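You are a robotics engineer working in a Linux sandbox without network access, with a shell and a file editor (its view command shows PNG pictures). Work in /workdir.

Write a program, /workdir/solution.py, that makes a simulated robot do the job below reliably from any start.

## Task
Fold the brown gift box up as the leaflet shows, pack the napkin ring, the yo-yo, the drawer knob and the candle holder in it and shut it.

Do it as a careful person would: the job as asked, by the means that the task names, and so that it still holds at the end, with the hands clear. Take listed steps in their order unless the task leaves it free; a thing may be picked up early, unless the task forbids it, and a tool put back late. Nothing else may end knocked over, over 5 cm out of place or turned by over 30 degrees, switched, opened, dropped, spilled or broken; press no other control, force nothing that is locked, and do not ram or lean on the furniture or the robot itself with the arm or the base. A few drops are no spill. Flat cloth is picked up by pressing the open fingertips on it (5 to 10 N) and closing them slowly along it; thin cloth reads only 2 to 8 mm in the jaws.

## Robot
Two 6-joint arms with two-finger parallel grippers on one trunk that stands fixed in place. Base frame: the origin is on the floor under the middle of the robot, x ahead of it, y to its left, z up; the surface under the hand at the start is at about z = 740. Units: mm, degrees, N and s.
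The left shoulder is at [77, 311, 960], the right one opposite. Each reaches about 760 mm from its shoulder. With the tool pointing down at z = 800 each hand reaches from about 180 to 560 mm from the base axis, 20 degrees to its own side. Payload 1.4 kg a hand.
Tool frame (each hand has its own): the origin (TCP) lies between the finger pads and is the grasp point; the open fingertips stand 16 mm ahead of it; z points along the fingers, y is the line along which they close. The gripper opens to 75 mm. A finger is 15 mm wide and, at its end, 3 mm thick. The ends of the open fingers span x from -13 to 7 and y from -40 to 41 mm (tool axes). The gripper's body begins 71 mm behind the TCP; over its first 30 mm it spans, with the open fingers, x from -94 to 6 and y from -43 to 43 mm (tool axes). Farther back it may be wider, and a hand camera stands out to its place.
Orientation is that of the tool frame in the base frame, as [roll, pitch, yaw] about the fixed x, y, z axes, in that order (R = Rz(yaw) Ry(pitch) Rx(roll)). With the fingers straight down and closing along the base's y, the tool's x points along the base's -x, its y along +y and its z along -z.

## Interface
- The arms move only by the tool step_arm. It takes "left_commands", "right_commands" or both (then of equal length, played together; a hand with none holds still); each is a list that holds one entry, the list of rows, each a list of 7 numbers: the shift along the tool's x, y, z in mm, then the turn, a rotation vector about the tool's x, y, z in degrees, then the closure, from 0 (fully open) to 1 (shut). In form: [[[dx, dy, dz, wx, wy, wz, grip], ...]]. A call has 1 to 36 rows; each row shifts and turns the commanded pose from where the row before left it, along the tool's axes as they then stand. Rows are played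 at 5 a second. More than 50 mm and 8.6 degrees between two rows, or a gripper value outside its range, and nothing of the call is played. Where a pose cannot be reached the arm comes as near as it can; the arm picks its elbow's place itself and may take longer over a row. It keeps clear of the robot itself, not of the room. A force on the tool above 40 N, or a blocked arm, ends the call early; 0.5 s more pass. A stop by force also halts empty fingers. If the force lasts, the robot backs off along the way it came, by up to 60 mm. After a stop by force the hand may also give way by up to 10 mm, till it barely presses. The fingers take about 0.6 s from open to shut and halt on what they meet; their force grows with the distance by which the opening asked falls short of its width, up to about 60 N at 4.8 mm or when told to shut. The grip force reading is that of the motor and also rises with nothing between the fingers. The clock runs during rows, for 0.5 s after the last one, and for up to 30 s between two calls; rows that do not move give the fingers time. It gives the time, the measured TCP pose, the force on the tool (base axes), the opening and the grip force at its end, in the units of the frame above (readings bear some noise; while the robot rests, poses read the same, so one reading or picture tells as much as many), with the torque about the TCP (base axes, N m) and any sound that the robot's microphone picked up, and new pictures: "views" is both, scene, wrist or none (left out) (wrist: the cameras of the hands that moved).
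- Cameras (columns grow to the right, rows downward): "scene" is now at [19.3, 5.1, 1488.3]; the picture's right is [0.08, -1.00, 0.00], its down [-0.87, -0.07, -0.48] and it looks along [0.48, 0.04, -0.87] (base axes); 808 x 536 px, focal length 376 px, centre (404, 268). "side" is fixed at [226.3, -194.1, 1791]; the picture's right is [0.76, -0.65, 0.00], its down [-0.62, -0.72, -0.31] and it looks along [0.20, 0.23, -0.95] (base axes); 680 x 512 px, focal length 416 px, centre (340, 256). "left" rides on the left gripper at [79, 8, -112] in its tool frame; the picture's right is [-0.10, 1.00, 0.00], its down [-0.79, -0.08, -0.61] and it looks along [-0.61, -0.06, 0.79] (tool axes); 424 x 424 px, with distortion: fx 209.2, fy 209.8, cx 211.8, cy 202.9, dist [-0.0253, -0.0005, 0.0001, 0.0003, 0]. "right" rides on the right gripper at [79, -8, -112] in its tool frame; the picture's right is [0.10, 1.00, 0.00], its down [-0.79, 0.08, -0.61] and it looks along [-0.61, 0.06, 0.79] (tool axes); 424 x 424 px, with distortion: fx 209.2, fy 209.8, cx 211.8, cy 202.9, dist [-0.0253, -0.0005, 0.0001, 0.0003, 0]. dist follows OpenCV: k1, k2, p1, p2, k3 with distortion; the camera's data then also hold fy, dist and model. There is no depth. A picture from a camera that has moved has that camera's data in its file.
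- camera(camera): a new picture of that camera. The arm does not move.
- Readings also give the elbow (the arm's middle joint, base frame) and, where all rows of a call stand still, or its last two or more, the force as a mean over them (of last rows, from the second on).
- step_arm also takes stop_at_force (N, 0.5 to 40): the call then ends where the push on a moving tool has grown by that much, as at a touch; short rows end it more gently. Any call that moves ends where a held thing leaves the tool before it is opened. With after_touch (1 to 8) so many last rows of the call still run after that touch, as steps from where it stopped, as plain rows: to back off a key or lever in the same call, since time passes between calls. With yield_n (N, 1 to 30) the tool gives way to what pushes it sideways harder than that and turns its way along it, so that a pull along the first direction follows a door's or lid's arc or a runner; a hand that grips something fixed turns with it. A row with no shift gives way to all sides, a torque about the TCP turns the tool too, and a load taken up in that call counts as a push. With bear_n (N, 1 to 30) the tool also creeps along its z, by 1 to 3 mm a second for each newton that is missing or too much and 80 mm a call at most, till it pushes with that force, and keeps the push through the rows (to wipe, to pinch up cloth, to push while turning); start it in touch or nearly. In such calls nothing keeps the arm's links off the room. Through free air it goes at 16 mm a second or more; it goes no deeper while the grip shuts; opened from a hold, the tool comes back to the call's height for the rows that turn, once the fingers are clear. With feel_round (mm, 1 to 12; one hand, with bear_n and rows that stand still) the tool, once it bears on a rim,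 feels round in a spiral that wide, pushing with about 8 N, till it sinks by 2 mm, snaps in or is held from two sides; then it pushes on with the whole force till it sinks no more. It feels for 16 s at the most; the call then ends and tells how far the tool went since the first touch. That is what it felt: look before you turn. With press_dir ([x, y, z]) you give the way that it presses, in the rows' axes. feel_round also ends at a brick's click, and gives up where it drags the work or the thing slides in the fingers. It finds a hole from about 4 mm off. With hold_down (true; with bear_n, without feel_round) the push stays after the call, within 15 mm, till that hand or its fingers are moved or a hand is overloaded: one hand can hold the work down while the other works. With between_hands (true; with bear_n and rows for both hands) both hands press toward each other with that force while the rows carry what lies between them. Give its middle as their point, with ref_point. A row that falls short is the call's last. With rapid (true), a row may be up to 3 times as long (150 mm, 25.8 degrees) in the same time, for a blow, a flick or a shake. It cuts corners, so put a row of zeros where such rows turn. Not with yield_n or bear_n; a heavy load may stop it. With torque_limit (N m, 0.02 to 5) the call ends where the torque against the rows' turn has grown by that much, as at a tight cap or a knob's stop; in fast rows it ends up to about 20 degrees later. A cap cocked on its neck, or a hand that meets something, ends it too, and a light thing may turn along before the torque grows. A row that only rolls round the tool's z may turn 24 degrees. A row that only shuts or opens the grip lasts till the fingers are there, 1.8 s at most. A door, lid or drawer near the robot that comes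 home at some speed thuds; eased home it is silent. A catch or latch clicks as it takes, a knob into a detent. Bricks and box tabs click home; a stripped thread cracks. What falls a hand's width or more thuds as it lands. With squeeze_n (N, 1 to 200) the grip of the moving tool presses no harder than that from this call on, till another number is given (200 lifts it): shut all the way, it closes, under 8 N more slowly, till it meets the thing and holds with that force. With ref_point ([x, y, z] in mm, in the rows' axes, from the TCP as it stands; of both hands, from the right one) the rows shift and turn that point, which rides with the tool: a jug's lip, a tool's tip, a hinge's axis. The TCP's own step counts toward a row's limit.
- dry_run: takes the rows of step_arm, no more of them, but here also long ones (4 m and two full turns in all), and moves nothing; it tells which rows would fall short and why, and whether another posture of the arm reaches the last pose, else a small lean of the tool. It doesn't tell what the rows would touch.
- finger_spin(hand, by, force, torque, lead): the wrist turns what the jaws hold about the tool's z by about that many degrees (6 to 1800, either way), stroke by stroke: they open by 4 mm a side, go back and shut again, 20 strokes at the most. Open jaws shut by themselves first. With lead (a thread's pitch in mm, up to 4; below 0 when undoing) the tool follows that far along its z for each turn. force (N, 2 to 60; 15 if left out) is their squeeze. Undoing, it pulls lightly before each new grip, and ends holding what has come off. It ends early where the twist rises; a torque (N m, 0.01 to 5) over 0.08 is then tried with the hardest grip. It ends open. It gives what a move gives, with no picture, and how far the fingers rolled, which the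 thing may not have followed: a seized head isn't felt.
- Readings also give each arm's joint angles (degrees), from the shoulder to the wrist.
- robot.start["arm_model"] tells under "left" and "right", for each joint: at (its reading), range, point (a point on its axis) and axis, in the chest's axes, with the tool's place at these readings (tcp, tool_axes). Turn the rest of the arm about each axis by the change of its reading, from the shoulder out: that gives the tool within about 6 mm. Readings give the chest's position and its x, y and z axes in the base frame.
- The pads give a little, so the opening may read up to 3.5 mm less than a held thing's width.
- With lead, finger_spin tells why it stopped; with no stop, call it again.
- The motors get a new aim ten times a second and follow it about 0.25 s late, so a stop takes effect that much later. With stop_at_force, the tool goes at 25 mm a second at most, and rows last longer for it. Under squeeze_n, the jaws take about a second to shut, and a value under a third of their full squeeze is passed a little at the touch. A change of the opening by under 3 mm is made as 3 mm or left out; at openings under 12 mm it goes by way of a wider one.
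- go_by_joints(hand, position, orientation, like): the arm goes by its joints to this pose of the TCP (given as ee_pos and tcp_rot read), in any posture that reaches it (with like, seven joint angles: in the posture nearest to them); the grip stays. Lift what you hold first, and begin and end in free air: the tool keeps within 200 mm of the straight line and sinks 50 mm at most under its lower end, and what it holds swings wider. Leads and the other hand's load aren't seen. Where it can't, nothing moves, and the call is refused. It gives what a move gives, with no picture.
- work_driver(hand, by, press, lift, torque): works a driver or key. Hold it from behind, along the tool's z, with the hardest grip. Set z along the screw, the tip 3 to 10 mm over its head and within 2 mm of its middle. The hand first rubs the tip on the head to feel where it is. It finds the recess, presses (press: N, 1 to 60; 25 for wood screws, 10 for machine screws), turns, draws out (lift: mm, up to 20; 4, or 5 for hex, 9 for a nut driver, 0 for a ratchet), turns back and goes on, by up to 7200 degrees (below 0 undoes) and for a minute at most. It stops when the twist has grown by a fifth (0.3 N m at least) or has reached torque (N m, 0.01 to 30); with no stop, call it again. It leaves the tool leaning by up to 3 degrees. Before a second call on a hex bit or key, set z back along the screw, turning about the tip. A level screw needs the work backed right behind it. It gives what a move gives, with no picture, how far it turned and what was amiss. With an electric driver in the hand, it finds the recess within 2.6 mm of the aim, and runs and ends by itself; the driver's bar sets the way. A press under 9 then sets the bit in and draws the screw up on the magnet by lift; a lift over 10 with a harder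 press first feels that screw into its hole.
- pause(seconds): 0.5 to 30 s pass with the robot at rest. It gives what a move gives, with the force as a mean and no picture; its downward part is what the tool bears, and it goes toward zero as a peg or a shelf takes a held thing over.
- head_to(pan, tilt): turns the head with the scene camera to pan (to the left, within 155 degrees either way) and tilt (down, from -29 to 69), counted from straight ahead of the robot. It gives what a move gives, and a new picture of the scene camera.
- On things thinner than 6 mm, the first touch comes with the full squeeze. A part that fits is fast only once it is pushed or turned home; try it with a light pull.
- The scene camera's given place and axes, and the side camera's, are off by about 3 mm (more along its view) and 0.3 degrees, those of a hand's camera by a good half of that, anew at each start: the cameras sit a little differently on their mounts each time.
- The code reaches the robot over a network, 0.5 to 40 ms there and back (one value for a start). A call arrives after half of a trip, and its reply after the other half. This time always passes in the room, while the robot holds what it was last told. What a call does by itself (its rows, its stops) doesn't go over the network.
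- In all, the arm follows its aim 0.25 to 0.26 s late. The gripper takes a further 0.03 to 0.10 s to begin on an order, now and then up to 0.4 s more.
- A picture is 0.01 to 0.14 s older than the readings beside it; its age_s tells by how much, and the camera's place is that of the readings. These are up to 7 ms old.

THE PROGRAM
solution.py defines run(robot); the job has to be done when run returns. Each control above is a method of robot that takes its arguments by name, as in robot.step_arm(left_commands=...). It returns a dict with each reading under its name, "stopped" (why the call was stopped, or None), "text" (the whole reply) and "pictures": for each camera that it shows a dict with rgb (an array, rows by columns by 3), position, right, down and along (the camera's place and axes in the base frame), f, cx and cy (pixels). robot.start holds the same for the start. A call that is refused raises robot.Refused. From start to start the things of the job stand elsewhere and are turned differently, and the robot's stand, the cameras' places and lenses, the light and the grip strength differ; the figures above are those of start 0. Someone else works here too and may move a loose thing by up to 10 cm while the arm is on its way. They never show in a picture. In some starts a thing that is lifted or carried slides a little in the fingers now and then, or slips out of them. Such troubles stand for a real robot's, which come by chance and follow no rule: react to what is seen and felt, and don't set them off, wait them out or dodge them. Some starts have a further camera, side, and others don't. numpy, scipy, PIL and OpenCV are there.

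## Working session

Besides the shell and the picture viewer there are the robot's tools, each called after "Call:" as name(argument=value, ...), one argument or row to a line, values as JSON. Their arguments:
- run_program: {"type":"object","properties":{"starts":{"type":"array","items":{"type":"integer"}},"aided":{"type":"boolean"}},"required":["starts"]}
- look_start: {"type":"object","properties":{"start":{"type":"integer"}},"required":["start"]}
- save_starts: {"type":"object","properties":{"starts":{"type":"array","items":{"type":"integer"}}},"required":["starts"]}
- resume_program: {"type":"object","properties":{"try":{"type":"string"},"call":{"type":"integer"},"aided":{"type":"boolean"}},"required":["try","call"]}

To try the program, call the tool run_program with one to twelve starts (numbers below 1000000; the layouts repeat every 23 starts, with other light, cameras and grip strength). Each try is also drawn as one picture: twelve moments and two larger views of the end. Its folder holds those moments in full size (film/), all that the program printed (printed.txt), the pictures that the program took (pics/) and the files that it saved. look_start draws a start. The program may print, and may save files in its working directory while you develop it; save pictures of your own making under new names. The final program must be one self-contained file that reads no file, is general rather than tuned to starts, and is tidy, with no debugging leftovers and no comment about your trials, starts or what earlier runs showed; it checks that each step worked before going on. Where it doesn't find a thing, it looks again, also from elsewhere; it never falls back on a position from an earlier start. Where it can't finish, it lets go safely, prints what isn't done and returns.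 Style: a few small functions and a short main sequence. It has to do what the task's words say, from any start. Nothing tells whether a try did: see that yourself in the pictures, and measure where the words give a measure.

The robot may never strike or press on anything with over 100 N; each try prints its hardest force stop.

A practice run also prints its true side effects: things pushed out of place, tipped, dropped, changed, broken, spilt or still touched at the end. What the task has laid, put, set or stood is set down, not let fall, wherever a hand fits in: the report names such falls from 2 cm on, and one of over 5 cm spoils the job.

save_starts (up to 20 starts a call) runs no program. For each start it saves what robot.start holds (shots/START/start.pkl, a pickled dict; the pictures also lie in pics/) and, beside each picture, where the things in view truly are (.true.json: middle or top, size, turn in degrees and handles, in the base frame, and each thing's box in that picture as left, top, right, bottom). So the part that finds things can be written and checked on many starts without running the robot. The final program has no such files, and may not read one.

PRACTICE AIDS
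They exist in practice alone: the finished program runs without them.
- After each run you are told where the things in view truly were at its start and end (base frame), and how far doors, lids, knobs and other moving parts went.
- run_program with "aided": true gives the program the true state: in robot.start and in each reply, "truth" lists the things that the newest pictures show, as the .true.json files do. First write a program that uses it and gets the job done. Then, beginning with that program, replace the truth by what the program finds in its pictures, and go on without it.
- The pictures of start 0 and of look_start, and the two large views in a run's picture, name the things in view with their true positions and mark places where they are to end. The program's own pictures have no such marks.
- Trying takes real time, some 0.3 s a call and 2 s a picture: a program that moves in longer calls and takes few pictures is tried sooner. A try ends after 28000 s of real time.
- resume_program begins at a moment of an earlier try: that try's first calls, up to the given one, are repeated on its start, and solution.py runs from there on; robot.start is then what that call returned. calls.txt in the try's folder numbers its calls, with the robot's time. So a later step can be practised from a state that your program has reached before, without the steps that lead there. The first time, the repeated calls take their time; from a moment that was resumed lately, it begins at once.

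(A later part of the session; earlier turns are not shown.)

```bash
cd /workdir && cat src/c_task.py
```

```text
# ---------------------------------------------------------------- the job

FOLDING_POSE, ROLLING_POSE = Frame(373, -97, -96), Frame(455, -115, -103)
WING_POSE, PACKING_POSE = Frame(310, -60, -86), Frame(340, -5, -180)
WORK_STRIP = (-420, 240)  # the folding needs the table between these y
PARKING = {"left": [(x, y) for y in (285, 380) for x in (430, 350, 270)], "right": [(x, -445) for x in (430, 350, 510, 270)]}
PLACES = {"napkin ring": (11, -17, -54), "yo-yo": (46, 26, 46), "drawer knob": (-44, -21, -62), "candle holder": (-24, 26, -56)}
GRIPS = [(0, 0), (0, 30), (0, -30), *((tilt, 0) for tilt in (10, 20, -10, -20, 30, 40))]  # the tool's lean and turn
LOCKED = {"front wall": 89, "wall top": 85, "inner wall": 94, "left side": 89, "right side": 89,
          "left front ear": 90, "right front ear": 90}
WALL, HALF_WIDTH, HALF_DEPTH = 45, 91.5, 61.5
FINGER = np.array([(x, y, -up) for up, back, half in ((0, 6, 2.5), (8, 13, 4.2), (16, 20, 6), (24, 27, 9), (32, 34, 12))
                   for x in (6, -back) for y in (half, -half)])  # the shut fingers, from their tip


def xz(v, y=0):
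    return np.array([v[0], y, v[1]])


def under(angle, tilt, length, depth=12):
    """Where, out and up from its hinge, a shut fingertip holds a flap at an angle."""
    face = 103 - tilt
    if angle < face:
        return length * cs(angle) + 1.5 * cs(angle - 90) - depth * cs(face) + 2.5 * cs(face - 90) + (0, 1.5)
    return (length - depth) * cs(angle) + 4 * cs(angle - 90) + (0, 1.5)


def grasp(place, height, R, gap=0):
    """The way that has the middle of the jaws at a height over a place."""
    return Way(place + height * Z, R, gap, tip=np.zeros(3))


def fingertip(gap, side=1):
    return np.array([0, side * gap / 2, 16])


class Job(Scene):
    def attempt(self, action, expected=()):
        """Do something, get clear if it goes wrong, and look at what came of it. Tells whether it ran through."""
        smooth = True
        try:
            action()
        except Failed as trouble:
            print("Trouble:", trouble)
            smooth = False
            self.hands.recover()
        self.look(expected)
        return smooth

    def fold(self, pose, action, expected):
        """Work hinges, with the box near a pose, till they are seen to rest near the expected angles."""
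        for _ in range(4):
            self.bring(pose, 30)
            self.attempt(action, expected)
            if all(self.folds[name] > angle - 9 for name, angle in expected.items()):
                return
        if any(self.folds[name] < 0.7 * angle for name, angle in expected.items()):
            raise Failed(f"the {' and '.join(expected)} would not fold")

    def bring(self, pose, slack=12):
        """Clear the table round a pose and move the box there."""
        for _ in range(12):
            strays = [name for name, place in self.things.items() if WORK_STRIP[0] < place[1] < WORK_STRIP[1]]
            if strays:
                self.attempt(partial(self.park, strays[0]))
            elif np.linalg.norm(pose.origin - self.box.origin) < slack and abs(wrap(pose.yaw - self.box.yaw)) < slack / 3:
                return
            else:
                tray = min(self.folds["left side"], self.folds["right side"]) > 45
                self.attempt(partial(self.carry if tray else self.slide, pose))
        raise Failed("the box could not be brought where the hands can work it")

    def angle(self, side):
        return np.clip(self.folds[side], 65, 92)

    def calibrate(self):
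        """Let each hand's camera see the flat blank, to learn where the hand truly is."""
        for hand, arm in self.hands.arm.items():
            for _ in range(3):
                box, views = self.box, list(arm.views)
                centre = Frame(*np.clip(box.origin[:2], (390, -150), (410, 80)), -90).side(hand)
                for at, R in (((90, -80, 140), tool(-100, -30, 15)), ((100, -70, 90), tool(-70, 0, 25)),
                              ((100, 60, 100), tool(-60, 0, 40)), ((60, -20, 100), tool(-10, -90, 20))):
                    self.hands.move(hand, [centre.way(at, R)])
                    refine(arm, self.picture(hand), box)
                self.look()
                if len(arm.views) > len(views) and np.linalg.norm(self.box.origin - box.origin) < 3:
                    break
                arm.views = views

    def hold(self, hand, way, force=16):
        """Press the card down with the shut fingertips."""
        self.hands.travel(hand, way._replace(at=way.at + 20 * Z))
        self.hands.touch(hand, way, force)

    def slide(self, goal):
        """Slide and turn the flat blank toward a pose, under a fingertip of each hand."""
        start, shift, ways = self.box.origin, goal.origin - self.box.origin, {}
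        turn = np.clip((goal.yaw - self.box.yaw + 135) % 360 - 135, -50, 50)
        for hand, s in SIDE.items():
            points = [start + u * shift + rot(Z, (u - 0.5) * turn) @ (0, 112 * s, 3) for u in np.linspace(0, 1, 31)]
            R = self.hands.arm[hand].choose(lambda R: [Way(p, R) for p in points[::10]],
                       [tool(180 - s * aside, 110 * s, tilt) for aside in (0, 60, 120) for tilt in (20, 32, 45)])
            self.hold(hand, Way(points[0], R), 10)
            ways[hand] = [Way(b, R, 0, 6.5 * (b - a) / np.linalg.norm(b - a) - 10 * Z) for a, b in zip(points, points[1:])]
        self.hands.play({hand: each[:1] for hand, each in ways.items()}, 12, 0)
        self.hands.play(ways, 12)
        self.hands.steer({hand: each[-1:] for hand, each in ways.items()})

    def crease_side(self, hand):
        """Start a side's fold: one hand holds it down while the other lifts the blank by its far edge."""
        lifter, hands = OTHER[hand], self.hands
        self.hold(hand, self.box.side(hand).way((114, 0, 3), tool(-90, 0, 25)))
        hinge, span = self.box.side(lifter).sub(-HALF_WIDTH, 0), 2 * HALF_WIDTH + WALL

        def way(at, push=(0, 0)):
            return hinge.way(xz(at), tool(-90, 0, 12), 30, xz(push), fingertip(30, -1))

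        def arc(angles):
            return [way((span - 3) * cs(a), -6 * cs(a)) for a in angles]

        hands.travel(lifter, way((span + 14, 20)))
        hands.touch(lifter, way((span + 12, 0)), 6)
        hands.move(lifter, [way((span, 0), (-10, -6)), way((span - 2, 0), (-8, -3))], 4)
        hands.move(lifter, arc(range(0, 46, 5)), 8)
        hands.move(lifter, arc(range(45, 9, -5)) + [way((span - 3) * cs(8), (-2, 0)), way((span + 25, 25))], 12)

    def sweep(self, hand, hinge, R, length, start, top):
        """Fold a flap over to an angle with the finger that is under it, and ease it back."""
        def arc(angle, force):
            return hinge.way(xz(under(angle, 42, length)), R, 0, xz(force * cs(max(angle, 42) + 90)))

        force = self.hands.crank(hand, arc, start, top)
        back = [arc(a, force * max(a - top + 50, 0) / 50) for a in range(top, 70, -10)]
        self.hands.move(hand, [*back, hinge.way((length, 0, 55), R)], 8)

    def fold_side(self, hand):
        self.hold(OTHER[hand], self.box.side(OTHER[hand]).way((10, 0, 3), tool(-90, 0, 25)))
        hinge, R = self.box.side(hand).sub(HALF_WIDTH, 0), tool(-90, 0, 40)
        self.hands.travel(hand, hinge.way((69, 0, 15), R))
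        self.hands.move(hand, [hinge.way((x, 0, 2), R) for x in (57, 41)], 10)
        self.sweep(hand, hinge, R, WALL, 20, 152)

    def fold_ears(self, hand):
        self.hold(OTHER[hand], self.box.side(OTHER[hand]).way((25, -5, 3), tool(-90, 0, 9)))
        frame, lean = self.box.side(hand), rot(Y, 93 - self.angle(hand + " side"))
        if self.folds[hand + " back ear"] < 78:
            self.push_ear(hand, frame, lean, tool(-90, -90, 6))
        if self.folds[hand + " front ear"] < 78:
            self.push_ear(hand, frame.sub(0, 0, 0, -1), lean, tool(-15, -90, 8))

    def push_ear(self, hand, frame, lean, upright):
        """Push an ear round with a finger, low at first so that the side does not give way instead."""
        def way(angle, off=0, lift=0):
            turn, share = lean @ rot(Z, angle), np.clip(angle / 95, 0, 1) ** 2
            R, height, ahead = rot(Y, 37 - 12 * share) @ upright, 11 + 18 * share, -turn @ X
            hull = FINGER @ R.T
            off += 1.5 + (hull[hull @ lean @ Z < 46 - height] @ ahead).max()
            at = (HALF_WIDTH, 58.2, 1.5 + lift) + turn @ (off, 42 - 4 * share, height)
            return frame.way(at, R, 0, np.clip(angle / 30, 0, 2.5) * ahead * (lift == 0))

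        self.hands.travel(hand, way(-25, 8, 4))
        self.hands.move(hand, [way(a) for a in range(-20, 161, 10)], 6)
        self.hands.move(hand, [way(a, 2, 1) for a in range(160, 105, -18)] + [way(106, 4, 50)], 12)

    def pinch(self, hand, way, gap=36):
        """Take hold of a standing wall."""
        self.hands.travel(hand, way._replace(at=way.at - 50 * way.R[:, 2], gap=gap))
        self.hands.hover(hand, way._replace(gap=gap), 15)
        self.hands.move(hand, [way], wait=5)

    def side_grip(self, wall, y, lean):
        """The point and the tool's axes for pinching a side that stands at an angle, leant toward the front."""
        return xz((HALF_WIDTH, 1.5) + 16 * cs(wall), y), rot(Y, 90 - wall) @ tool(-90, -90, lean)

    def hold_side(self, hand):
        """Pinch a side, set it upright and press the tray down by it."""
        frame = self.box.side(hand)
        self.pinch(hand, frame.way(*self.side_grip(self.angle(hand + " side"), 15, 9)))
        self.hands.move(hand, [frame.way(*self.side_grip(91, 15, 9), 0, -14 * Z)], 5)

    def nudge_side(self, hand):
        """Push a side upright, so that its ears come down level."""
        out, against = (self.box.side(hand).way((x, -30, 33), tool(-90, -50, 35), 0, -push * X) for x, push in ((122, 0), (93, 2)))
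        self.hands.travel(hand, out)
        self.hands.move(hand, [against, against, out], 6)

    def by_a_side(self, plan, leans):
        """Pinch a side with whichever hand and lean reach best, and go along plan(side, lean)."""
        def strain(option):
            ways = plan(*option[1:])
            return self.hands.arm[option[0]].strain([backed(ways[0], 50), *ways])

        options = [(hand, side, lean) for lean in leans for side in ("right", "left") for hand in (side, OTHER[side])]
        hand, *grip = min(options, key=strain)
        ways = plan(*grip)
        self.pinch(hand, ways[0])
        self.hands.move(hand, ways, 6)
        self.hands.let_go(hand)

    def crease_end(self, end):
        """Start the fold of the front or back wall by tipping the tray onto it."""
        pivot = np.array([0, end * HALF_DEPTH, 0])

        def plan(side, lean):
            at, R = self.side_grip(self.angle(side + " side"), end * 25, lean)
            return [self.box.side(side).way(pivot + rot(X, -end * a) @ (at - pivot), rot(X, -end * a) @ R, 0,
                                            -min(a / 3, 7) * Z) for a in (*range(0, 56, 7), *range(56, -1, -7))]

        self.by_a_side(plan, (40, 30, 20, 10) if end > 0 else (-22, -10, 0))

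    def carry(self, place):
        """Slide the tray to a place."""
        start = self.box
        shift, turn = (place.origin - start.origin)[:2], wrap(place.yaw - start.yaw)

        def plan(side, lean):
            grip = self.side_grip(self.angle(side + " side"), 0, lean)
            return [Frame(*(start.origin[:2] + u * shift), start.yaw + u * turn).side(side).way(*grip, 0, -2 * (u > 0) * Z)
                    for u in np.linspace(0, 1, 9)]

        self.by_a_side(plan, (9, 20, 0, -10))

    def at_front(self, at, tilt, gap=0, push=(0, 0), finger=-1):
        """The left hand's inner (-1) or outer fingertip, so far out and up from the front wall's hinge."""
        hinge = self.box.side("left").sub(55, -HALF_DEPTH, -90)
        return hinge.way(xz(at), rot(X, -22) @ tool(90, 0, tilt), gap, xz(push), fingertip(gap, finger))

    def curl_front(self):
        """Raise the front wall by the inner wall, and roll that over the ears."""
        def behind(wall, roll, force):
            tilt = np.interp(wall + roll, (70, 105, 150), (28, 10, 0))
            at = WALL * cs(wall) + 7 * cs(wall + min(0.8 * roll, 90)) + under(wall + roll, tilt, 44, 13)
            return self.at_front(at, tilt, np.clip((roll - 55) * 1.6, 0, 52), force * cs(wall + roll + 90))

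        self.hands.travel("left", self.at_front((112, 12), 28))
        self.hands.move("left", [self.at_front((80, 12), 28)], 10)
        self.hands.move("left", [behind(a, a / 6, a / 30) for a in range(25, 91, 5)], 6)
        self.folds.update({"wall top": 55, "inner wall": 50})
        self.hands.move("left", [behind(90, a, 5.5) for a in range(15, 146, 5)], 5)

    def curl_again(self):
        """Take a curled front wall between the fingers: one sets it upright, the other turns the inner wall down."""
        def astride(wall, height, tilt, gap):
            push = 3 * cs(wall + 90) + (0, (gap - 75) / 10)
            return self.at_front(height * cs(wall) + 1.5 * cs(wall - 90) + (0, 1.5), tilt, gap, push, 1)

        wall = np.clip(self.folds["front wall"], 30, 90)
        self.hands.travel("left", self.at_front((WALL * cs(wall)[0] + 16, 22), 40, 75, finger=1))
        self.hands.move("left", [astride(a, 34, 40, 75) for a in np.linspace(wall, 92, 8)], 6)
        self.hands.move("left", [astride(92, 36 - 22 * u, 35 - 35 * u, 60 - 34 * u) for u in np.linspace(0, 1, 9)], 5)

    def roll_front(self):
        """Roll the front wall over the ears, pinch it double as low as the fingers go and press the tabs home."""
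        hands, low = self.hands, self.at_front((-21, 10), 0, 26, (0, -1))
        self.hold_side("right")
        self.nudge_side("left")
        self.curl_again() if self.folds["wall top"] else self.curl_front()
        if hands.arm["left"].error() @ self.box.R @ Y < -14:
            raise Failed("the inner wall is caught on an ear")
        hands.steer({"left": [low]})
        hands.move("left", [low])
        hands.let_go("right")
        hands.move("left", [self.at_front((-8, 10), 0, 8, (0, -1))], wait=6)
        self.press_tabs("left", "right")

    def press_tabs(self, hand, presser):
        """Bear on the wall's top while the hand that pinches it works the tabs over their slots."""
        hands, arm = self.hands, self.hands.arm[hand]
        pinch = Way(arm.point(), arm.way.R)
        hands.move(hand, [pinch._replace(gap=8)])
        hands.bear(presser, self.box.side(presser).way((55, self.box.local(arm.point())[1] + 3, 50), tool(-90, 0, 25)), 18)
        for gap in (8, 5, 0, 8, 0):
            hands.move(hand, [pinch._replace(gap=gap)] * 6 + [pinch._replace(gap=16)], wait=4)
            if "click" in hands.heard:
                self.folds.update(LOCKED)
                break
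        hands.let_go(hand, 70)

    def fold_flap(self, hand, hinge, press, lean, top):
        """Fold a flap of the raised lid right over: the lid is pressed down till the flap lands on a finger."""
        hands, R = self.hands, rot(Y, 44) @ tool(-90, -90, lean)
        hands.travel(hand, hinge.way((62, 0, 16), R), 100)
        hands.touch(hand, hinge.way((62, 0, 2), R), 5)
        hands.move(hand, [hinge.way((x, 0, z), R) for x, z in ((62, 10), (50, 6), (26, 6))], 10)
        hands.travel(OTHER[hand], press._replace(at=press.at + 55 * Z), 100)
        hands.move(OTHER[hand], [press._replace(push=-4 * Z)], 6, wait=0)
        hands.touch(OTHER[hand], press, 16)
        self.sweep(hand, hinge, R, 37, 27, top)
        hands.withdraw(hand, 100)
        hands.rise(OTHER[hand], 100)

    def fold_wing(self, hand):
        press = self.box.side(OTHER[hand]).way((10, 155, 3), tool(-80, -35, 28))
        self.fold_flap(hand, self.box.side(hand).sub(87, 168), press, 18, 185)

    def fold_lid_flap(self):
        press = self.box.way((0, 150, 3), tool(0, -90, 30))
        self.fold_flap("right", self.box.sub(0, 220, 90), press, 0, 94)

    def nudge_back_ears(self):
        """Push the back ears in: one that stands out jams the back wall."""
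        for s in (-1, 1):
            out, against = (self.box.way((56 * s, y, 33), tool(90, 90, 15), 0, -push * Y) for y, push in ((84, 0), (54, 1)))
            self.hands.travel("right", out, 90)
            self.hands.move("right", [against, against, out], 6)

    def raise_lid_again(self):
        """A lid that has been shut before folds too soon: push the back wall upright, then stroke on up the lid."""
        hinge, R = self.box.sub(15, HALF_DEPTH, 90), tool(-90, 0, 40)
        self.hands.travel("right", hinge.way((85, 0, 12), R), 130)
        self.hands.move("right", [hinge.way((45, 0, 8), R)], 10)
        self.hands.crank("right", lambda a, force: hinge.way(xz(under(a, 42, WALL)), R, 0, xz(force * cs(a + 90))), 27, 92)
        self.hands.move("right", [hinge.way(xz((2, WALL + 3) + u * cs(147)), tool(-90, 0, 40 - 0.3 * u), 0, (-4, 0, -u / 30))
                                  for u in range(0, 60, 8)], 5)

    def raise_lid(self):
        """Lift the lid from behind, the back wall first, till it leans over the box."""
        hinge = self.box.sub(15, HALF_DEPTH, 90)

        def behind(wall, lid):
            tilt, depth = np.interp(wall + lid, (90, 150), (40, 16)), np.interp(wall + lid, (75, 125), (22, 56))
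            at = WALL * cs(wall) + under(wall + lid, tilt, 113.5, depth)
            return hinge.way(xz(at), tool(-90, 0, tilt), 0, xz(depth / 20 * cs(wall + lid + 90)))

        self.nudge_back_ears()
        self.hands.travel("right", hinge.way((185, 0, 14), tool(-90, 0, 40)), 130)
        self.hands.move("right", [hinge.way((165, 0, 12), tool(-90, 0, 40))], 10)
        self.hands.move("right", [behind(a, a / 5) for a in range(20, 91, 5)], 10)
        self.hands.move("right", [behind(90, a) for a in range(20, 61, 5)], 5)

    def on_lid(self, lid, span, push=(0, 0)):
        """One fingertip is on the lid's middle, the other is so far ahead along it and so deep under its face."""
        gap, at = np.hypot(*span), (1, WALL + 1.5) + 59 * cs(lid + 90) + 1.5 * cs(lid)
        R = tool(-90, 0, 90 - lid - azimuth(span))
        return self.box.sub(15, HALF_DEPTH, 90).way(xz(at), R, gap, xz(push), fingertip(gap, -1))

    def tuck_flap(self):
        """Hook the leading finger over the lid's flap and lead that in behind the front wall."""
        def hooked(lid, flap):
            push = (flap - 52) / 12 * cs(lid - 77) + cs(lid + 193)
            return self.on_lid(lid, (54.5, 1.5) + 26 * cs(flap) + 1.5 * cs(flap - 90), push)

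        self.hands.move("right", [self.on_lid(57, gap * cs(10), (-1, -1)) for gap in range(15, 73, 8)], 5)
        self.hands.move("right", [hooked(57, a) for a in range(52, 100, 10)], 5)
        self.hands.steer({"right": [hooked(a, 112) for a in (58, 64, 70, 75)]}, 3)
        unhook = [self.on_lid(75 + 5 * u, (48 + 26 * u, 26 - 20 * u), (0, -2 - 2 * u)) for u in np.linspace(0, 1, 6)]
        self.hands.move("right", unhook, 4)

    def shut(self):
        """Tuck the lid's flap in, unless it is in already, while the left hand holds the box; then press the lid home."""
        hands, anchor = self.hands, self.box.way((-18, -54, 50), tool(0, -85, 66))
        if self.folds["lid"] < 70:
            hands.bear("left", anchor, 20)
            self.raise_lid() if self.folds["lid"] < 20 else self.raise_lid_again()
            self.tuck_flap()
            hands.move("left", [anchor, anchor._replace(at=self.box.at(-18, -95, 58))], 8)
        else:
            hands.travel("right", self.on_lid(70, (74, -10)), 130)
        hands.steer({"right": [self.on_lid(a, (74, -10), (0, -3)) for a in (86, 92)]})
        hands.rise("right", 100)

    def sight(self, hand, place, R):
        """Where exactly the hand's camera shows the thing that should be at a place on the table."""
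        self.hands.travel(hand, grasp(np.maximum(place, (255, -np.inf, 0)), 75, R, 75), 100)
        seen = ThingView(self.picture(hand), place[:2] - 150, place[:2] + 150).on_table(self.box, self.folds, 6)
        for each in seen.values():
            if np.linalg.norm(each - place) < 25:
                return each
        raise Failed("a thing is no longer where it was")

    def pick(self, hand, place, R):
        hands = self.hands
        hands.hover(hand, grasp(place, 52, R, 75), 20)
        hands.hover(hand, grasp(place, 22, R, 75), 15)
        hands.move(hand, [grasp(place, 22, R)], wait=5, squeeze_n=30)
        if not 15 < hands.arm[hand].width < 60:
            raise Failed("the jaws missed a thing")

    def put(self, hand, place, R, height):
        """Set the held thing down from a height, and go back up."""
        hands = self.hands
        hands.hover(hand, grasp(place, height, R), 20)
        hands.hover(hand, grasp(place, 52, R), 10)
        hands.hover(hand, grasp(place, 25, R), 10)
        hands.move(hand, [grasp(place, 21, R)._replace(push=-2 * Z)], 5)
        hands.move(hand, [grasp(place, 21, R), grasp(place, 21, R, hands.arm[hand].width + 12)], wait=4, squeeze_n=200)
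        hands.rise(hand, height)

    def move_thing(self, hand, start, R, route, goal, R_goal, height):
        """Carry a thing low along a route, then at a height to its goal; if that fails, put it back."""
        self.pick(hand, start, R)
        try:
            route = [grasp(start, 64, R), *(grasp(place, 64, R_goal) for place in route)]
            self.hands.move(hand, [*route, grasp(route[-1].at, height - 64, route[-1].R)], 25, wait=0)
            self.put(hand, goal, R_goal, height)
        except Failed:
            if self.hands.arm[hand].width > 15 and self.hands.arm[hand].way.gap == 0:
                self.hands.rise(hand, 120)
                self.put(hand, start, R, 120)
            raise

    def park(self, name):
        """Move a thing out of the way of the folding, to where its hand can take it from straight above."""
        start = self.things[name]
        hand = "left" if start[1] > self.box.origin[1] else "right"
        spots = [np.r_[spot, TABLE] for spot in PARKING[hand]]
        spots = [spot for spot in spots if self.table.vacancy(spot) == max(map(self.table.vacancy, spots))]

        def lean(place, tilt, turn):
            heading = azimuth((60, 300 * SIDE[hand]) - place[:2]) if tilt > 0 else 180 - SIDE[hand] * turn
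            return tool(heading, heading, tilt)

        def plan(option):
            return [grasp(place, z, lean(place, *option[1:])) for place in (start, option[0]) for z in (22, 64, 100)]

        goal, *grip = self.hands.arm[hand].choose(plan, [(spot, *grip) for grip in GRIPS for spot in spots])
        height = 64 if self.folds["left side"] < 45 else 115
        R = lean(start, *grip)
        self.move_thing(hand, self.sight(hand, start, R), R, [], goal, lean(goal, *grip), height)

    def pack(self, name):
        """Put a thing in its place in the box, going round the open lid."""
        start, (x, y, heading) = self.find(name), PLACES[name]
        hand = "left" if start[1] > self.box.origin[1] else "right"
        arm, R_goal = self.hands.arm[hand], self.box.R @ tool(heading)

        def plan(R):
            return [grasp(start, z, R) for z in (22, 100)]

        R = arm.choose(plan, [tool(180 - SIDE[hand] * turn) for turn in (0, 30, -30, 60)])
        if arm.strain(plan(R)) > 6:
            return self.park(name)
        route = [(x, -125)] if hand == "left" else [(-150, min(self.box.local(start)[1], 330)), (-140, 80)]
        route = [self.box.at(*each) for each in route]
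        self.move_thing(hand, self.sight(hand, start, R), R, route, self.box.at(x, y, 3), R_goal, 87)

    def repack(self, name, found):
        """Move a thing that has fallen into the box to its place there."""
        (x, y, heading), names = PLACES[name], list(PLACES)
        packed = [PLACES[each][:2] for each in names[:names.index(name)]]

        def clearance(turn):
            tips = found + np.outer((-42, 42), cs(turn + 90))
            return min([((HALF_WIDTH, HALF_DEPTH) - abs(np.r_[tips, tips - 32 * cs(turn)])).min(),
                        *(np.linalg.norm(tips - other, axis=1).min() - 24 for other in packed)])

        turn = max(range(-90, 91, 10), key=clearance)
        hand, start, R = "left" if turn < 0 else "right", self.box.at(*found, 3), self.box.R @ tool(turn)
        self.hands.travel(hand, grasp(start, 87, R, 75), 110)
        self.move_thing(hand, start, R, [], self.box.at(x, y, 3), self.box.R @ tool(heading), 87)

    # ------------------------------------------------------------ the leaflet's steps

    def lay_out(self):
        self.hands.robot.head_to(pan=GAZES[-1][0], tilt=GAZES[-1][1])
        self.look()
        self.calibrate()
        for name in PLACES:
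            self.find(name)
        self.bring(FOLDING_POSE)
        self.calibrate()

    def raise_sides(self):
        for hand in SIDE:
            self.fold(FOLDING_POSE, partial(self.crease_side, hand), {f"{hand} side": 14})
        for hand in SIDE:
            self.fold(FOLDING_POSE, partial(self.fold_side, hand), {f"{hand} side": 78})

    def turn_ears_in(self):
        for hand in SIDE:
            self.fold(FOLDING_POSE, partial(self.fold_ears, hand),
                      {f"{hand} side": 64, f"{hand} back ear": 87, f"{hand} front ear": 87})
        self.fold(FOLDING_POSE, partial(self.crease_end, 1), {"back wall": 19})

    def lock_front(self):
        self.bring(ROLLING_POSE)
        self.fold(ROLLING_POSE, partial(self.crease_end, -1), {"front wall": 22})
        self.hands.heard = ""
        for _ in range(4):
            self.bring(ROLLING_POSE, 30)
            self.attempt(self.roll_front, {"front wall": 89})
            if "click" in self.hands.heard and self.folds["front wall"] > 65:
                self.folds.update(LOCKED)
                self.loose -= set(LOCKED)
                return
        raise Failed("the inner wall's tabs would not lock")

    def fold_lid(self):
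        self.bring(WING_POSE)
        for hand in SIDE:
            self.fold(WING_POSE, partial(self.fold_wing, hand), {f"{hand} wing": 96})
        self.bring(PACKING_POSE)
        self.fold(PACKING_POSE, self.fold_lid_flap, {"flap": 54})

    def pack_things(self):
        for name, place in PLACES.items():
            before, found = self.edges_inside(), None
            for _ in range(6):
                smooth = self.attempt(partial(self.pack, name) if found is None else partial(self.repack, name, found))
                found = self.newcomer(before) if smooth or name not in self.things else None
                if found is not None and np.linalg.norm(found - place[:2]) < (25 if smooth else 10):
                    break
            if found is None:
                raise Failed(f"the {name} could not be packed")

    def shut_lid(self):
        for _ in range(4):
            self.attempt(self.shut, {"back wall": 88, "lid": 92})
            if self.folds["back wall"] + self.folds["lid"] > 173:
                return
            self.bring(PACKING_POSE, 45)
        raise Failed("the lid would not stay shut")
```

```bash
cd /workdir && cat src/a_core.py
```

```text
"""Fold a mailer box from its flat blank, pack four things in it and shut it.

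Millimetres, degrees and newtons throughout. The box's own frame has its origin under the
middle of the floor, y toward the lid and z up.
"""
import re
from collections import namedtuple
from contextlib import suppress
from functools import lru_cache, partial

import cv2
import numpy as np
from scipy.ndimage import median_filter
from scipy.optimize import least_squares, linear_sum_assignment
from scipy.spatial.transform import Rotation


class Failed(Exception):
    """A step did not work and could not be put right."""


# ---------------------------------------------------------------- geometry

TABLE = 740.0
X, Y, Z = np.eye(3)
SIDE = {"left": 1, "right": -1}
OTHER = {"left": "right", "right": "left"}


def cs(angle):
    return np.array([np.cos(np.radians(angle)), np.sin(np.radians(angle))])


def azimuth(v):
    return np.degrees(np.arctan2(v[1], v[0]))


def wrap(angle):
    return (angle + 180) % 360 - 180


def rot(axis, angle):
    (x, y, z), (c, s) = axis, cs(angle)
    return c * np.eye(3) + s * np.array([[0, -z, y], [z, 0, -x], [-y, x, 0]]) + (1 - c) * np.outer(axis, axis)


def rotvec(R):
    return Rotation.from_matrix(R).as_rotvec(degrees=True)


def matrix(v):
    return Rotation.from_rotvec(v, degrees=True).as_matrix()


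def tool(heading, toward=0, tilt=0):
    """The tool pointing down with its camera toward one azimuth, then leant toward another."""
    return rot(np.r_[cs(toward + 90), 0], tilt) @ rot(Z, heading) @ np.diag([1.0, -1, -1])


TIP = np.array([0, 0, 16.0])

# The point `tip` of the tool is at `at`, the jaws are `gap` apart and the tool exerts `push`.
Way = namedtuple("Way", "at R gap push tip", defaults=(0, np.zeros(3), TIP))


def backed(way, distance):
    return way._replace(at=way.at - distance * way.R[:, 2])


class Frame:
    """A frame on the table; a mirrored one turns the right hand's moves into the left hand's."""

    def __init__(self, x, y, yaw, mirror=1):
        self.origin, self.yaw, self.mirror = np.array([x, y, TABLE]), yaw, mirror
        self.R = rot(Z, yaw) * (1, mirror, 1)

    def at(self, x, y, z=0):
        return self.origin + self.R @ (x, y, z)

    def local(self, point):
        return (point - self.origin) @ self.R

    def sub(self, x, y, yaw=0, mirror=1):
        return Frame(*self.at(x, y)[:2], self.yaw + self.mirror * yaw, self.mirror * mirror)

    def side(self, hand):
        """This frame, with its x toward the given hand."""
        return self if hand == "right" else self.sub(0, 0, 180, -1)

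    def way(self, at, R, gap=0, push=(0, 0, 0), tip=TIP):
        flip = (1, self.mirror, 1)
        return Way(self.at(*at), self.R @ R * flip, gap, self.R @ push, np.multiply(tip, flip))


# ---------------------------------------------------------------- the arms

JOINT_RANGE = np.array([[-148, -88, 14, -88, 2, -118], [173, 118, 175, 88, 178, 118]])
STIFFNESS = np.array([80, 80, 80, 17, 15, 15.0])  # N m / rad
FRICTION = np.array([0.3, 1.2, 0.95, 0.55, 0.7, 0.58])  # how far a joint trails its aim
BACKLASH = np.array([0.25, 0.1, 0, 0.25, 0.2, 0.35])
FLEX = 0.12  # share of a joint's yielding that its reading does not show
HULL = np.array([(88, 0, -120, 30), (-84, 48, -61, 32), (-84, -48, -61, 32), (-19, 28, -47, 55), (-19, -28, -47, 55),
                 (-45, 0, -160, 50), (0, 0, 0, 42)])  # balls round the gripper
BODY = (147, 850)  # the robot's base lies behind this x and below this z


def forward(hand, q):
    s = SIDE[hand]
    R = rot(Z, -s * q[0])
    p = np.array([60, 300 * s, 960]) + R @ (20, 0, 0)
    for bend, link in ((q[1], (0, 0, 264)), (q[2] - 90, (245, 0, 60)), (q[3], (74, 0, 0))):
        R = R @ rot(Y, bend)
        p = p + R @ link
    R = R @ rot(Z, s * (q[4] - 90)) @ rot(X, -s * q[5])
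    return p + R @ (166.3, 0, -44), R @ rot(Y, 90)


def inverse(hand, p, R):
    s = SIDE[hand]
    wrist = p - R @ (44, 0, 166.3) - (60, 300 * s, 960)
    L = rot(Z, -azimuth(wrist)) @ R
    swing, pitch = np.degrees(np.arcsin(L[1, 2])), azimuth((L[0, 2], -L[2, 2]))
    M = (rot(Y, pitch) @ rot(Z, swing)).T @ L
    reach = np.array([np.hypot(*wrist[:2]) - 20, wrist[2]]) - 74 * cs(-pitch)
    a, b, c = 264, np.hypot(245, 60), np.hypot(*reach)
    shoulder, elbow = np.degrees(np.arccos(np.clip(
        [(a * a + c * c - b * b) / (2 * a * c), (a * a + b * b - c * c) / (2 * a * b)], -1, 1)))
    q2, q3 = 90 - azimuth(reach) - shoulder, 180 + azimuth((245, 60)) - elbow
    return np.array([-s * azimuth(wrist), q2, q3, pitch + 90 - q2 - q3, 90 + s * swing,
                     -s * azimuth((-M[2, 0], M[1, 0]))])


def sag(q):
    """How far the joints bend under the arm's weight beyond what they read."""
    upper, fore, wrist = cs(q[1])[1], cs(q[1] + q[2] - 103.8)[0], cs(q[1] + q[2] + q[3] - 90)[0]
    return np.array([0, 0.5 * upper + 0.35 * fore + 0.1 * wrist, 0.3 * fore + 0.09 * wrist, 0.7 * wrist, 0, 0])


def yielding(hand, q, way):
    """How far each joint's aim must lead for the tool to exert way.push."""
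    if not way.push.any():
        return np.zeros(6)
    points = np.array([p + R @ way.tip for p, R in (forward(hand, q + d) for d in np.eye(7, 6) * 0.01)])
    return np.degrees((points[:6] - points[6]) @ way.push / 1000 / np.radians(0.01) / STIFFNESS)


class Arm:
    """Turns true poses of one tool into rows that allow for the joints' offsets, friction and softness."""

    def __init__(self, hand, reading):
        self.hand, self.offset, self.shift, self.views = hand, np.zeros(6), np.zeros(3), []
        self.sense = np.zeros(6)
        self.read(reading)
        self.restart(self.width)

    def read(self, reading):
        R = Rotation.from_euler("xyz", reading[self.hand + "_tcp_rot"], degrees=True).as_matrix()
        self.q = inverse(self.hand, np.array(reading[self.hand + "_ee_pos"]), R)
        self.width = reading[self.hand + "_gripper_width"]

    def restart(self, gap):
        """Go on from where the arm is read, which is now its aim."""
        self.aim, self.lead = self.q, np.zeros(6)
        self.settle()
        self.way = Way(self.point(), self.pose()[1], gap)

    def bent(self):
        """The true joint angles, but for their offsets."""
        return self.q + sag(self.q) - BACKLASH * self.sense - FLEX * self.lead

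    def pose(self):
        p, R = forward(self.hand, self.bent() + self.offset)
        return p + self.shift, R

    def point(self, tip=TIP):
        p, R = self.pose()
        return p + R @ tip

    def error(self):
        return self.point(self.way.tip) - self.way.at

    def joints(self, way):
        q = inverse(self.hand, way.at - way.R @ way.tip - self.shift, way.R) - self.offset
        return q - sag(q)

    def strain(self, ways):
        """How far, in degrees and halves of a millimetre, the worst of the ways intrudes on the margins of the arm's limits."""
        worst = 0
        for way in ways:
            q = self.joints(way)
            for q in (q, q + yielding(self.hand, q, way)):
                p, R = forward(self.hand, q)
                body = np.hypot(*np.maximum((p + HULL[:, :3] @ R.T)[:, ::2] - BODY, 0).T) - HULL[:, 3]
                room = np.r_[q - JOINT_RANGE[0] - (0, 0, 8, 0, 0, 0), JOINT_RANGE[1] - q, body / 2]
                worst = max(worst, np.linalg.norm(np.maximum(10 - room, 0)))
        return worst

    def choose(self, plan, options):
        """The first option whose ways plan(option) are well within reach, else the one that comes nearest."""
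        return min(options, key=lambda option: self.strain(plan(option)))

    def settle(self):
        """Let the next move begin from where the freely hanging arm has come to rest."""
        self.goal = self.q - BACKLASH * self.sense

    def rows(self, way):
        q = self.joints(way)
        self.sense = np.clip(self.sense + (q - self.goal) / 0.15, -1, 1)
        self.goal, self.way, self.lead = q, way, yielding(self.hand, q, way)
        p0, R0 = forward(self.hand, self.aim)
        q = q + (1 + FLEX) * self.lead + (FRICTION + BACKLASH) * self.sense
        self.aim = np.clip(q, JOINT_RANGE[0] + 1, JOINT_RANGE[1] - 1)
        p1, R1 = forward(self.hand, self.aim)
        shift, turn = p1 - p0, rotvec(R0.T @ R1)
        n = int(max(np.linalg.norm(shift) / 49, np.linalg.norm(turn) / 8.4)) + 1
        grip = float(np.clip(1 - way.gap / 75, 0, 1))
        return [[*map(float, shift @ R0 @ matrix(turn * k / n) / n), *map(float, turn / n), grip] for k in range(n)]

    def steps(self, ways, speed):
        """The ways cut into steps of one row each."""
        last, out = self.way, []
        for way in ways:
            start, turn = last.at + last.R @ (way.tip - last.tip), rotvec(last.R.T @ way.R)
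            n = int(max(np.linalg.norm(way.at - start) / speed, np.linalg.norm(turn) / min(speed / 2.5, 7),
                        np.linalg.norm(way.push - last.push) / 3)) + 1
            out += [Way(start + (way.at - start) * u, last.R @ matrix(turn * u), way.gap,
                        last.push + (way.push - last.push) * u, way.tip) for u in np.arange(1, n + 1) / n]
            last = way
        return out


class Hands:
    """Moves the two arms along ways."""

    def __init__(self, robot):
        self.robot, self.arm = robot, {hand: Arm(hand, robot.start) for hand in SIDE}
        self.heard, self.lost = "", set()

    def read(self, reply):
        self.heard += reply["text"]
        for arm in self.arm.values():
            arm.read(reply)

    def play(self, ways, speed=35, wait=2, **limits):
        """Take one hand or both along their ways, at so many millimetres a row."""
        steps = {hand: self.arm[hand].steps(ways[hand], speed) for hand in ways}
        rows = {hand: [row for step in steps[hand] for row in self.arm[hand].rows(step)] for hand in ways}
        count = max(map(len, rows.values())) + wait
        for each in rows.values():
            each += [[0] * 6 + each[-1][6:]] * (count - len(each))
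        for k in range(0, count, 36):
            reply = self.robot.step_arm(**{hand + "_commands": [rows[hand][k:k + 36]] for hand in rows}, **limits)
            self.read(reply)
            if reply["stopped"] or "out of reach" in reply["text"]:
                goals = {hand: self.arm[hand].way for hand in (SIDE if reply["stopped"] else ways)}
                for hand, goal in goals.items():
                    self.arm[hand].restart(goal.gap)
                    self.lost.add(hand)
                emptied = re.search(r"row (\d+) \((\w+) hand\): the held thing left", reply["text"])
                if not emptied or goals[emptied[2]].gap == 0:
                    raise Failed("an arm was stopped")
                done = k + int(emptied[1]) - 1  # the open jaws only brushed the card
                return self.play({hand: steps.get(hand, [])[done:] + [goals[hand]] for hand in goals}, speed, wait, **limits)

    def move(self, hand, ways, speed=35, wait=2, **limits):
        self.play({hand: ways}, speed, wait, **limits)

    def hover(self, hand, way, speed=35):
        """Go to a way in free air, exactly."""
        arm = self.arm[hand]
        self.move(hand, [way], speed)
        if np.linalg.norm(arm.error()) > 2:
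            arm.settle()
            self.move(hand, [way])

    def touch(self, hand, way, force):
        """Come down on a surface and press on it; this tells the tool's true height."""
        arm, pressing = self.arm[hand], way._replace(push=-force * Z)
        self.move(hand, [way._replace(at=way.at - 2 * Z), pressing._replace(at=way.at - 2 * Z)], 8)
        error = way.at[2] - arm.point(way.tip)[2]
        if abs(error) > 12:
            raise Failed(f"the {hand} hand did not come down where it should")
        arm.shift[2] += error
        arm.way, arm.goal = pressing, arm.joints(way)

    def crank(self, hand, path, start, end):
        """Follow path(angle, force) round a hinge, just ahead of the finger and as hard as it takes to keep up."""
        arm, aims, force, inward = self.arm[hand], [start], 3, np.zeros(3)
        points = {angle: path(angle, 0).at for angle in range(start, end + 1)}
        while len(aims) < 45 and aims.count(end) < 3:
            tip = arm.point()
            reached = min(points, key=lambda angle: np.linalg.norm(points[angle] - tip))
            force = np.clip(force + 0.11 * (aims[-1] - reached), 1, 12)
            inward = 0.7 * inward + 0.25 * (points[reached] - tip)
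            aims.append(np.clip(reached + 9, aims[-1], end))
            way = path(aims[-1], force)
            self.move(hand, [way._replace(push=way.push + inward)], 3, wait=1)
        return force

    def steer(self, ways, most=8):
        """Follow the ways against a load, adding to their push whatever it takes to stay on them."""
        extra = {hand: np.zeros(3) for hand in ways}
        for step in zip(*ways.values()):
            for _ in range(4):
                self.play({hand: [way._replace(push=way.push + extra[hand])] for hand, way in zip(ways, step)}, 5, 1)
                for hand in ways:
                    extra[hand] -= 0.18 * self.arm[hand].error()
                    extra[hand] *= most / max(np.linalg.norm(extra[hand]), most)
                if all(np.linalg.norm(self.arm[hand].error()) < 3 for hand in ways):
                    break

    def bear(self, hand, way, force):
        """Set a fingertip down on a narrow place and press on it."""
        self.travel(hand, way._replace(at=way.at + 20 * Z), 100)
        self.steer({hand: [way._replace(at=way.at + 6 * Z), way._replace(push=-6 * Z)]})
        self.move(hand, [way._replace(push=-force * Z)])

    def rise(self, hand, height=75):
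        """Stop pushing and go straight up to a height above the table."""
        arm = self.arm[hand]
        free = arm.way._replace(push=np.zeros(3))
        if free.at[2] < TABLE + height - 1 or arm.way.push.any():
            self.move(hand, [free, free._replace(at=np.r_[free.at[:2], max(TABLE + height, free.at[2])])], 15)

    def travel(self, hand, way, height=75):
        """Go up, over to above the way, and down to it."""
        self.rise(hand, height)
        if way.at[2] < TABLE + height:
            self.move(hand, [way._replace(at=np.r_[way.at[:2], TABLE + height])], wait=0)
        self.hover(hand, way, 20)

    def let_go(self, hand, gap=30):
        """Stop pushing, open the jaws and draw them back along the fingers."""
        way = self.arm[hand].way._replace(push=np.zeros(3))
        self.move(hand, [way] * 5 + [way._replace(gap=gap)] * 4 + [backed(way._replace(gap=gap), 50)], 15, squeeze_n=200)

    def withdraw(self, hand, height=75):
        """Leave the work to the other hand and the cameras."""
        arm = self.arm[hand]
        away = Way(np.array([310, 420 * SIDE[hand], TABLE + 180]), tool(180), arm.way.gap)
        if np.linalg.norm(arm.way.at - away.at) > 1:
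            self.rise(hand, height)
            self.move(hand, [away])
        if hand in self.lost:
            p, R = forward(hand, arm.aim)
            self.read(self.robot.go_by_joints(hand=hand, position=p.tolist(),
                                              orientation=Rotation.from_matrix(R).as_euler("xyz", degrees=True).tolist()))
            self.lost.remove(hand)

    def clear(self):
        """Take both hands away, the one that holds the card last."""
        for hand in sorted(SIDE, key=lambda hand: self.arm[hand].way.push.any()):
            self.withdraw(hand)

    def recover(self):
        """After a mishap: let go of whatever is held, back off and take the hands away."""
        for _ in range(3):
            with suppress(Failed):
                for hand, arm in self.arm.items():
                    if arm.point()[2] < TABLE + 100:
                        self.let_go(hand, 70 if arm.way.gap else np.clip(arm.width + 12, 15, 75))
                return self.clear()
        raise Failed("the hands cannot get clear")
```

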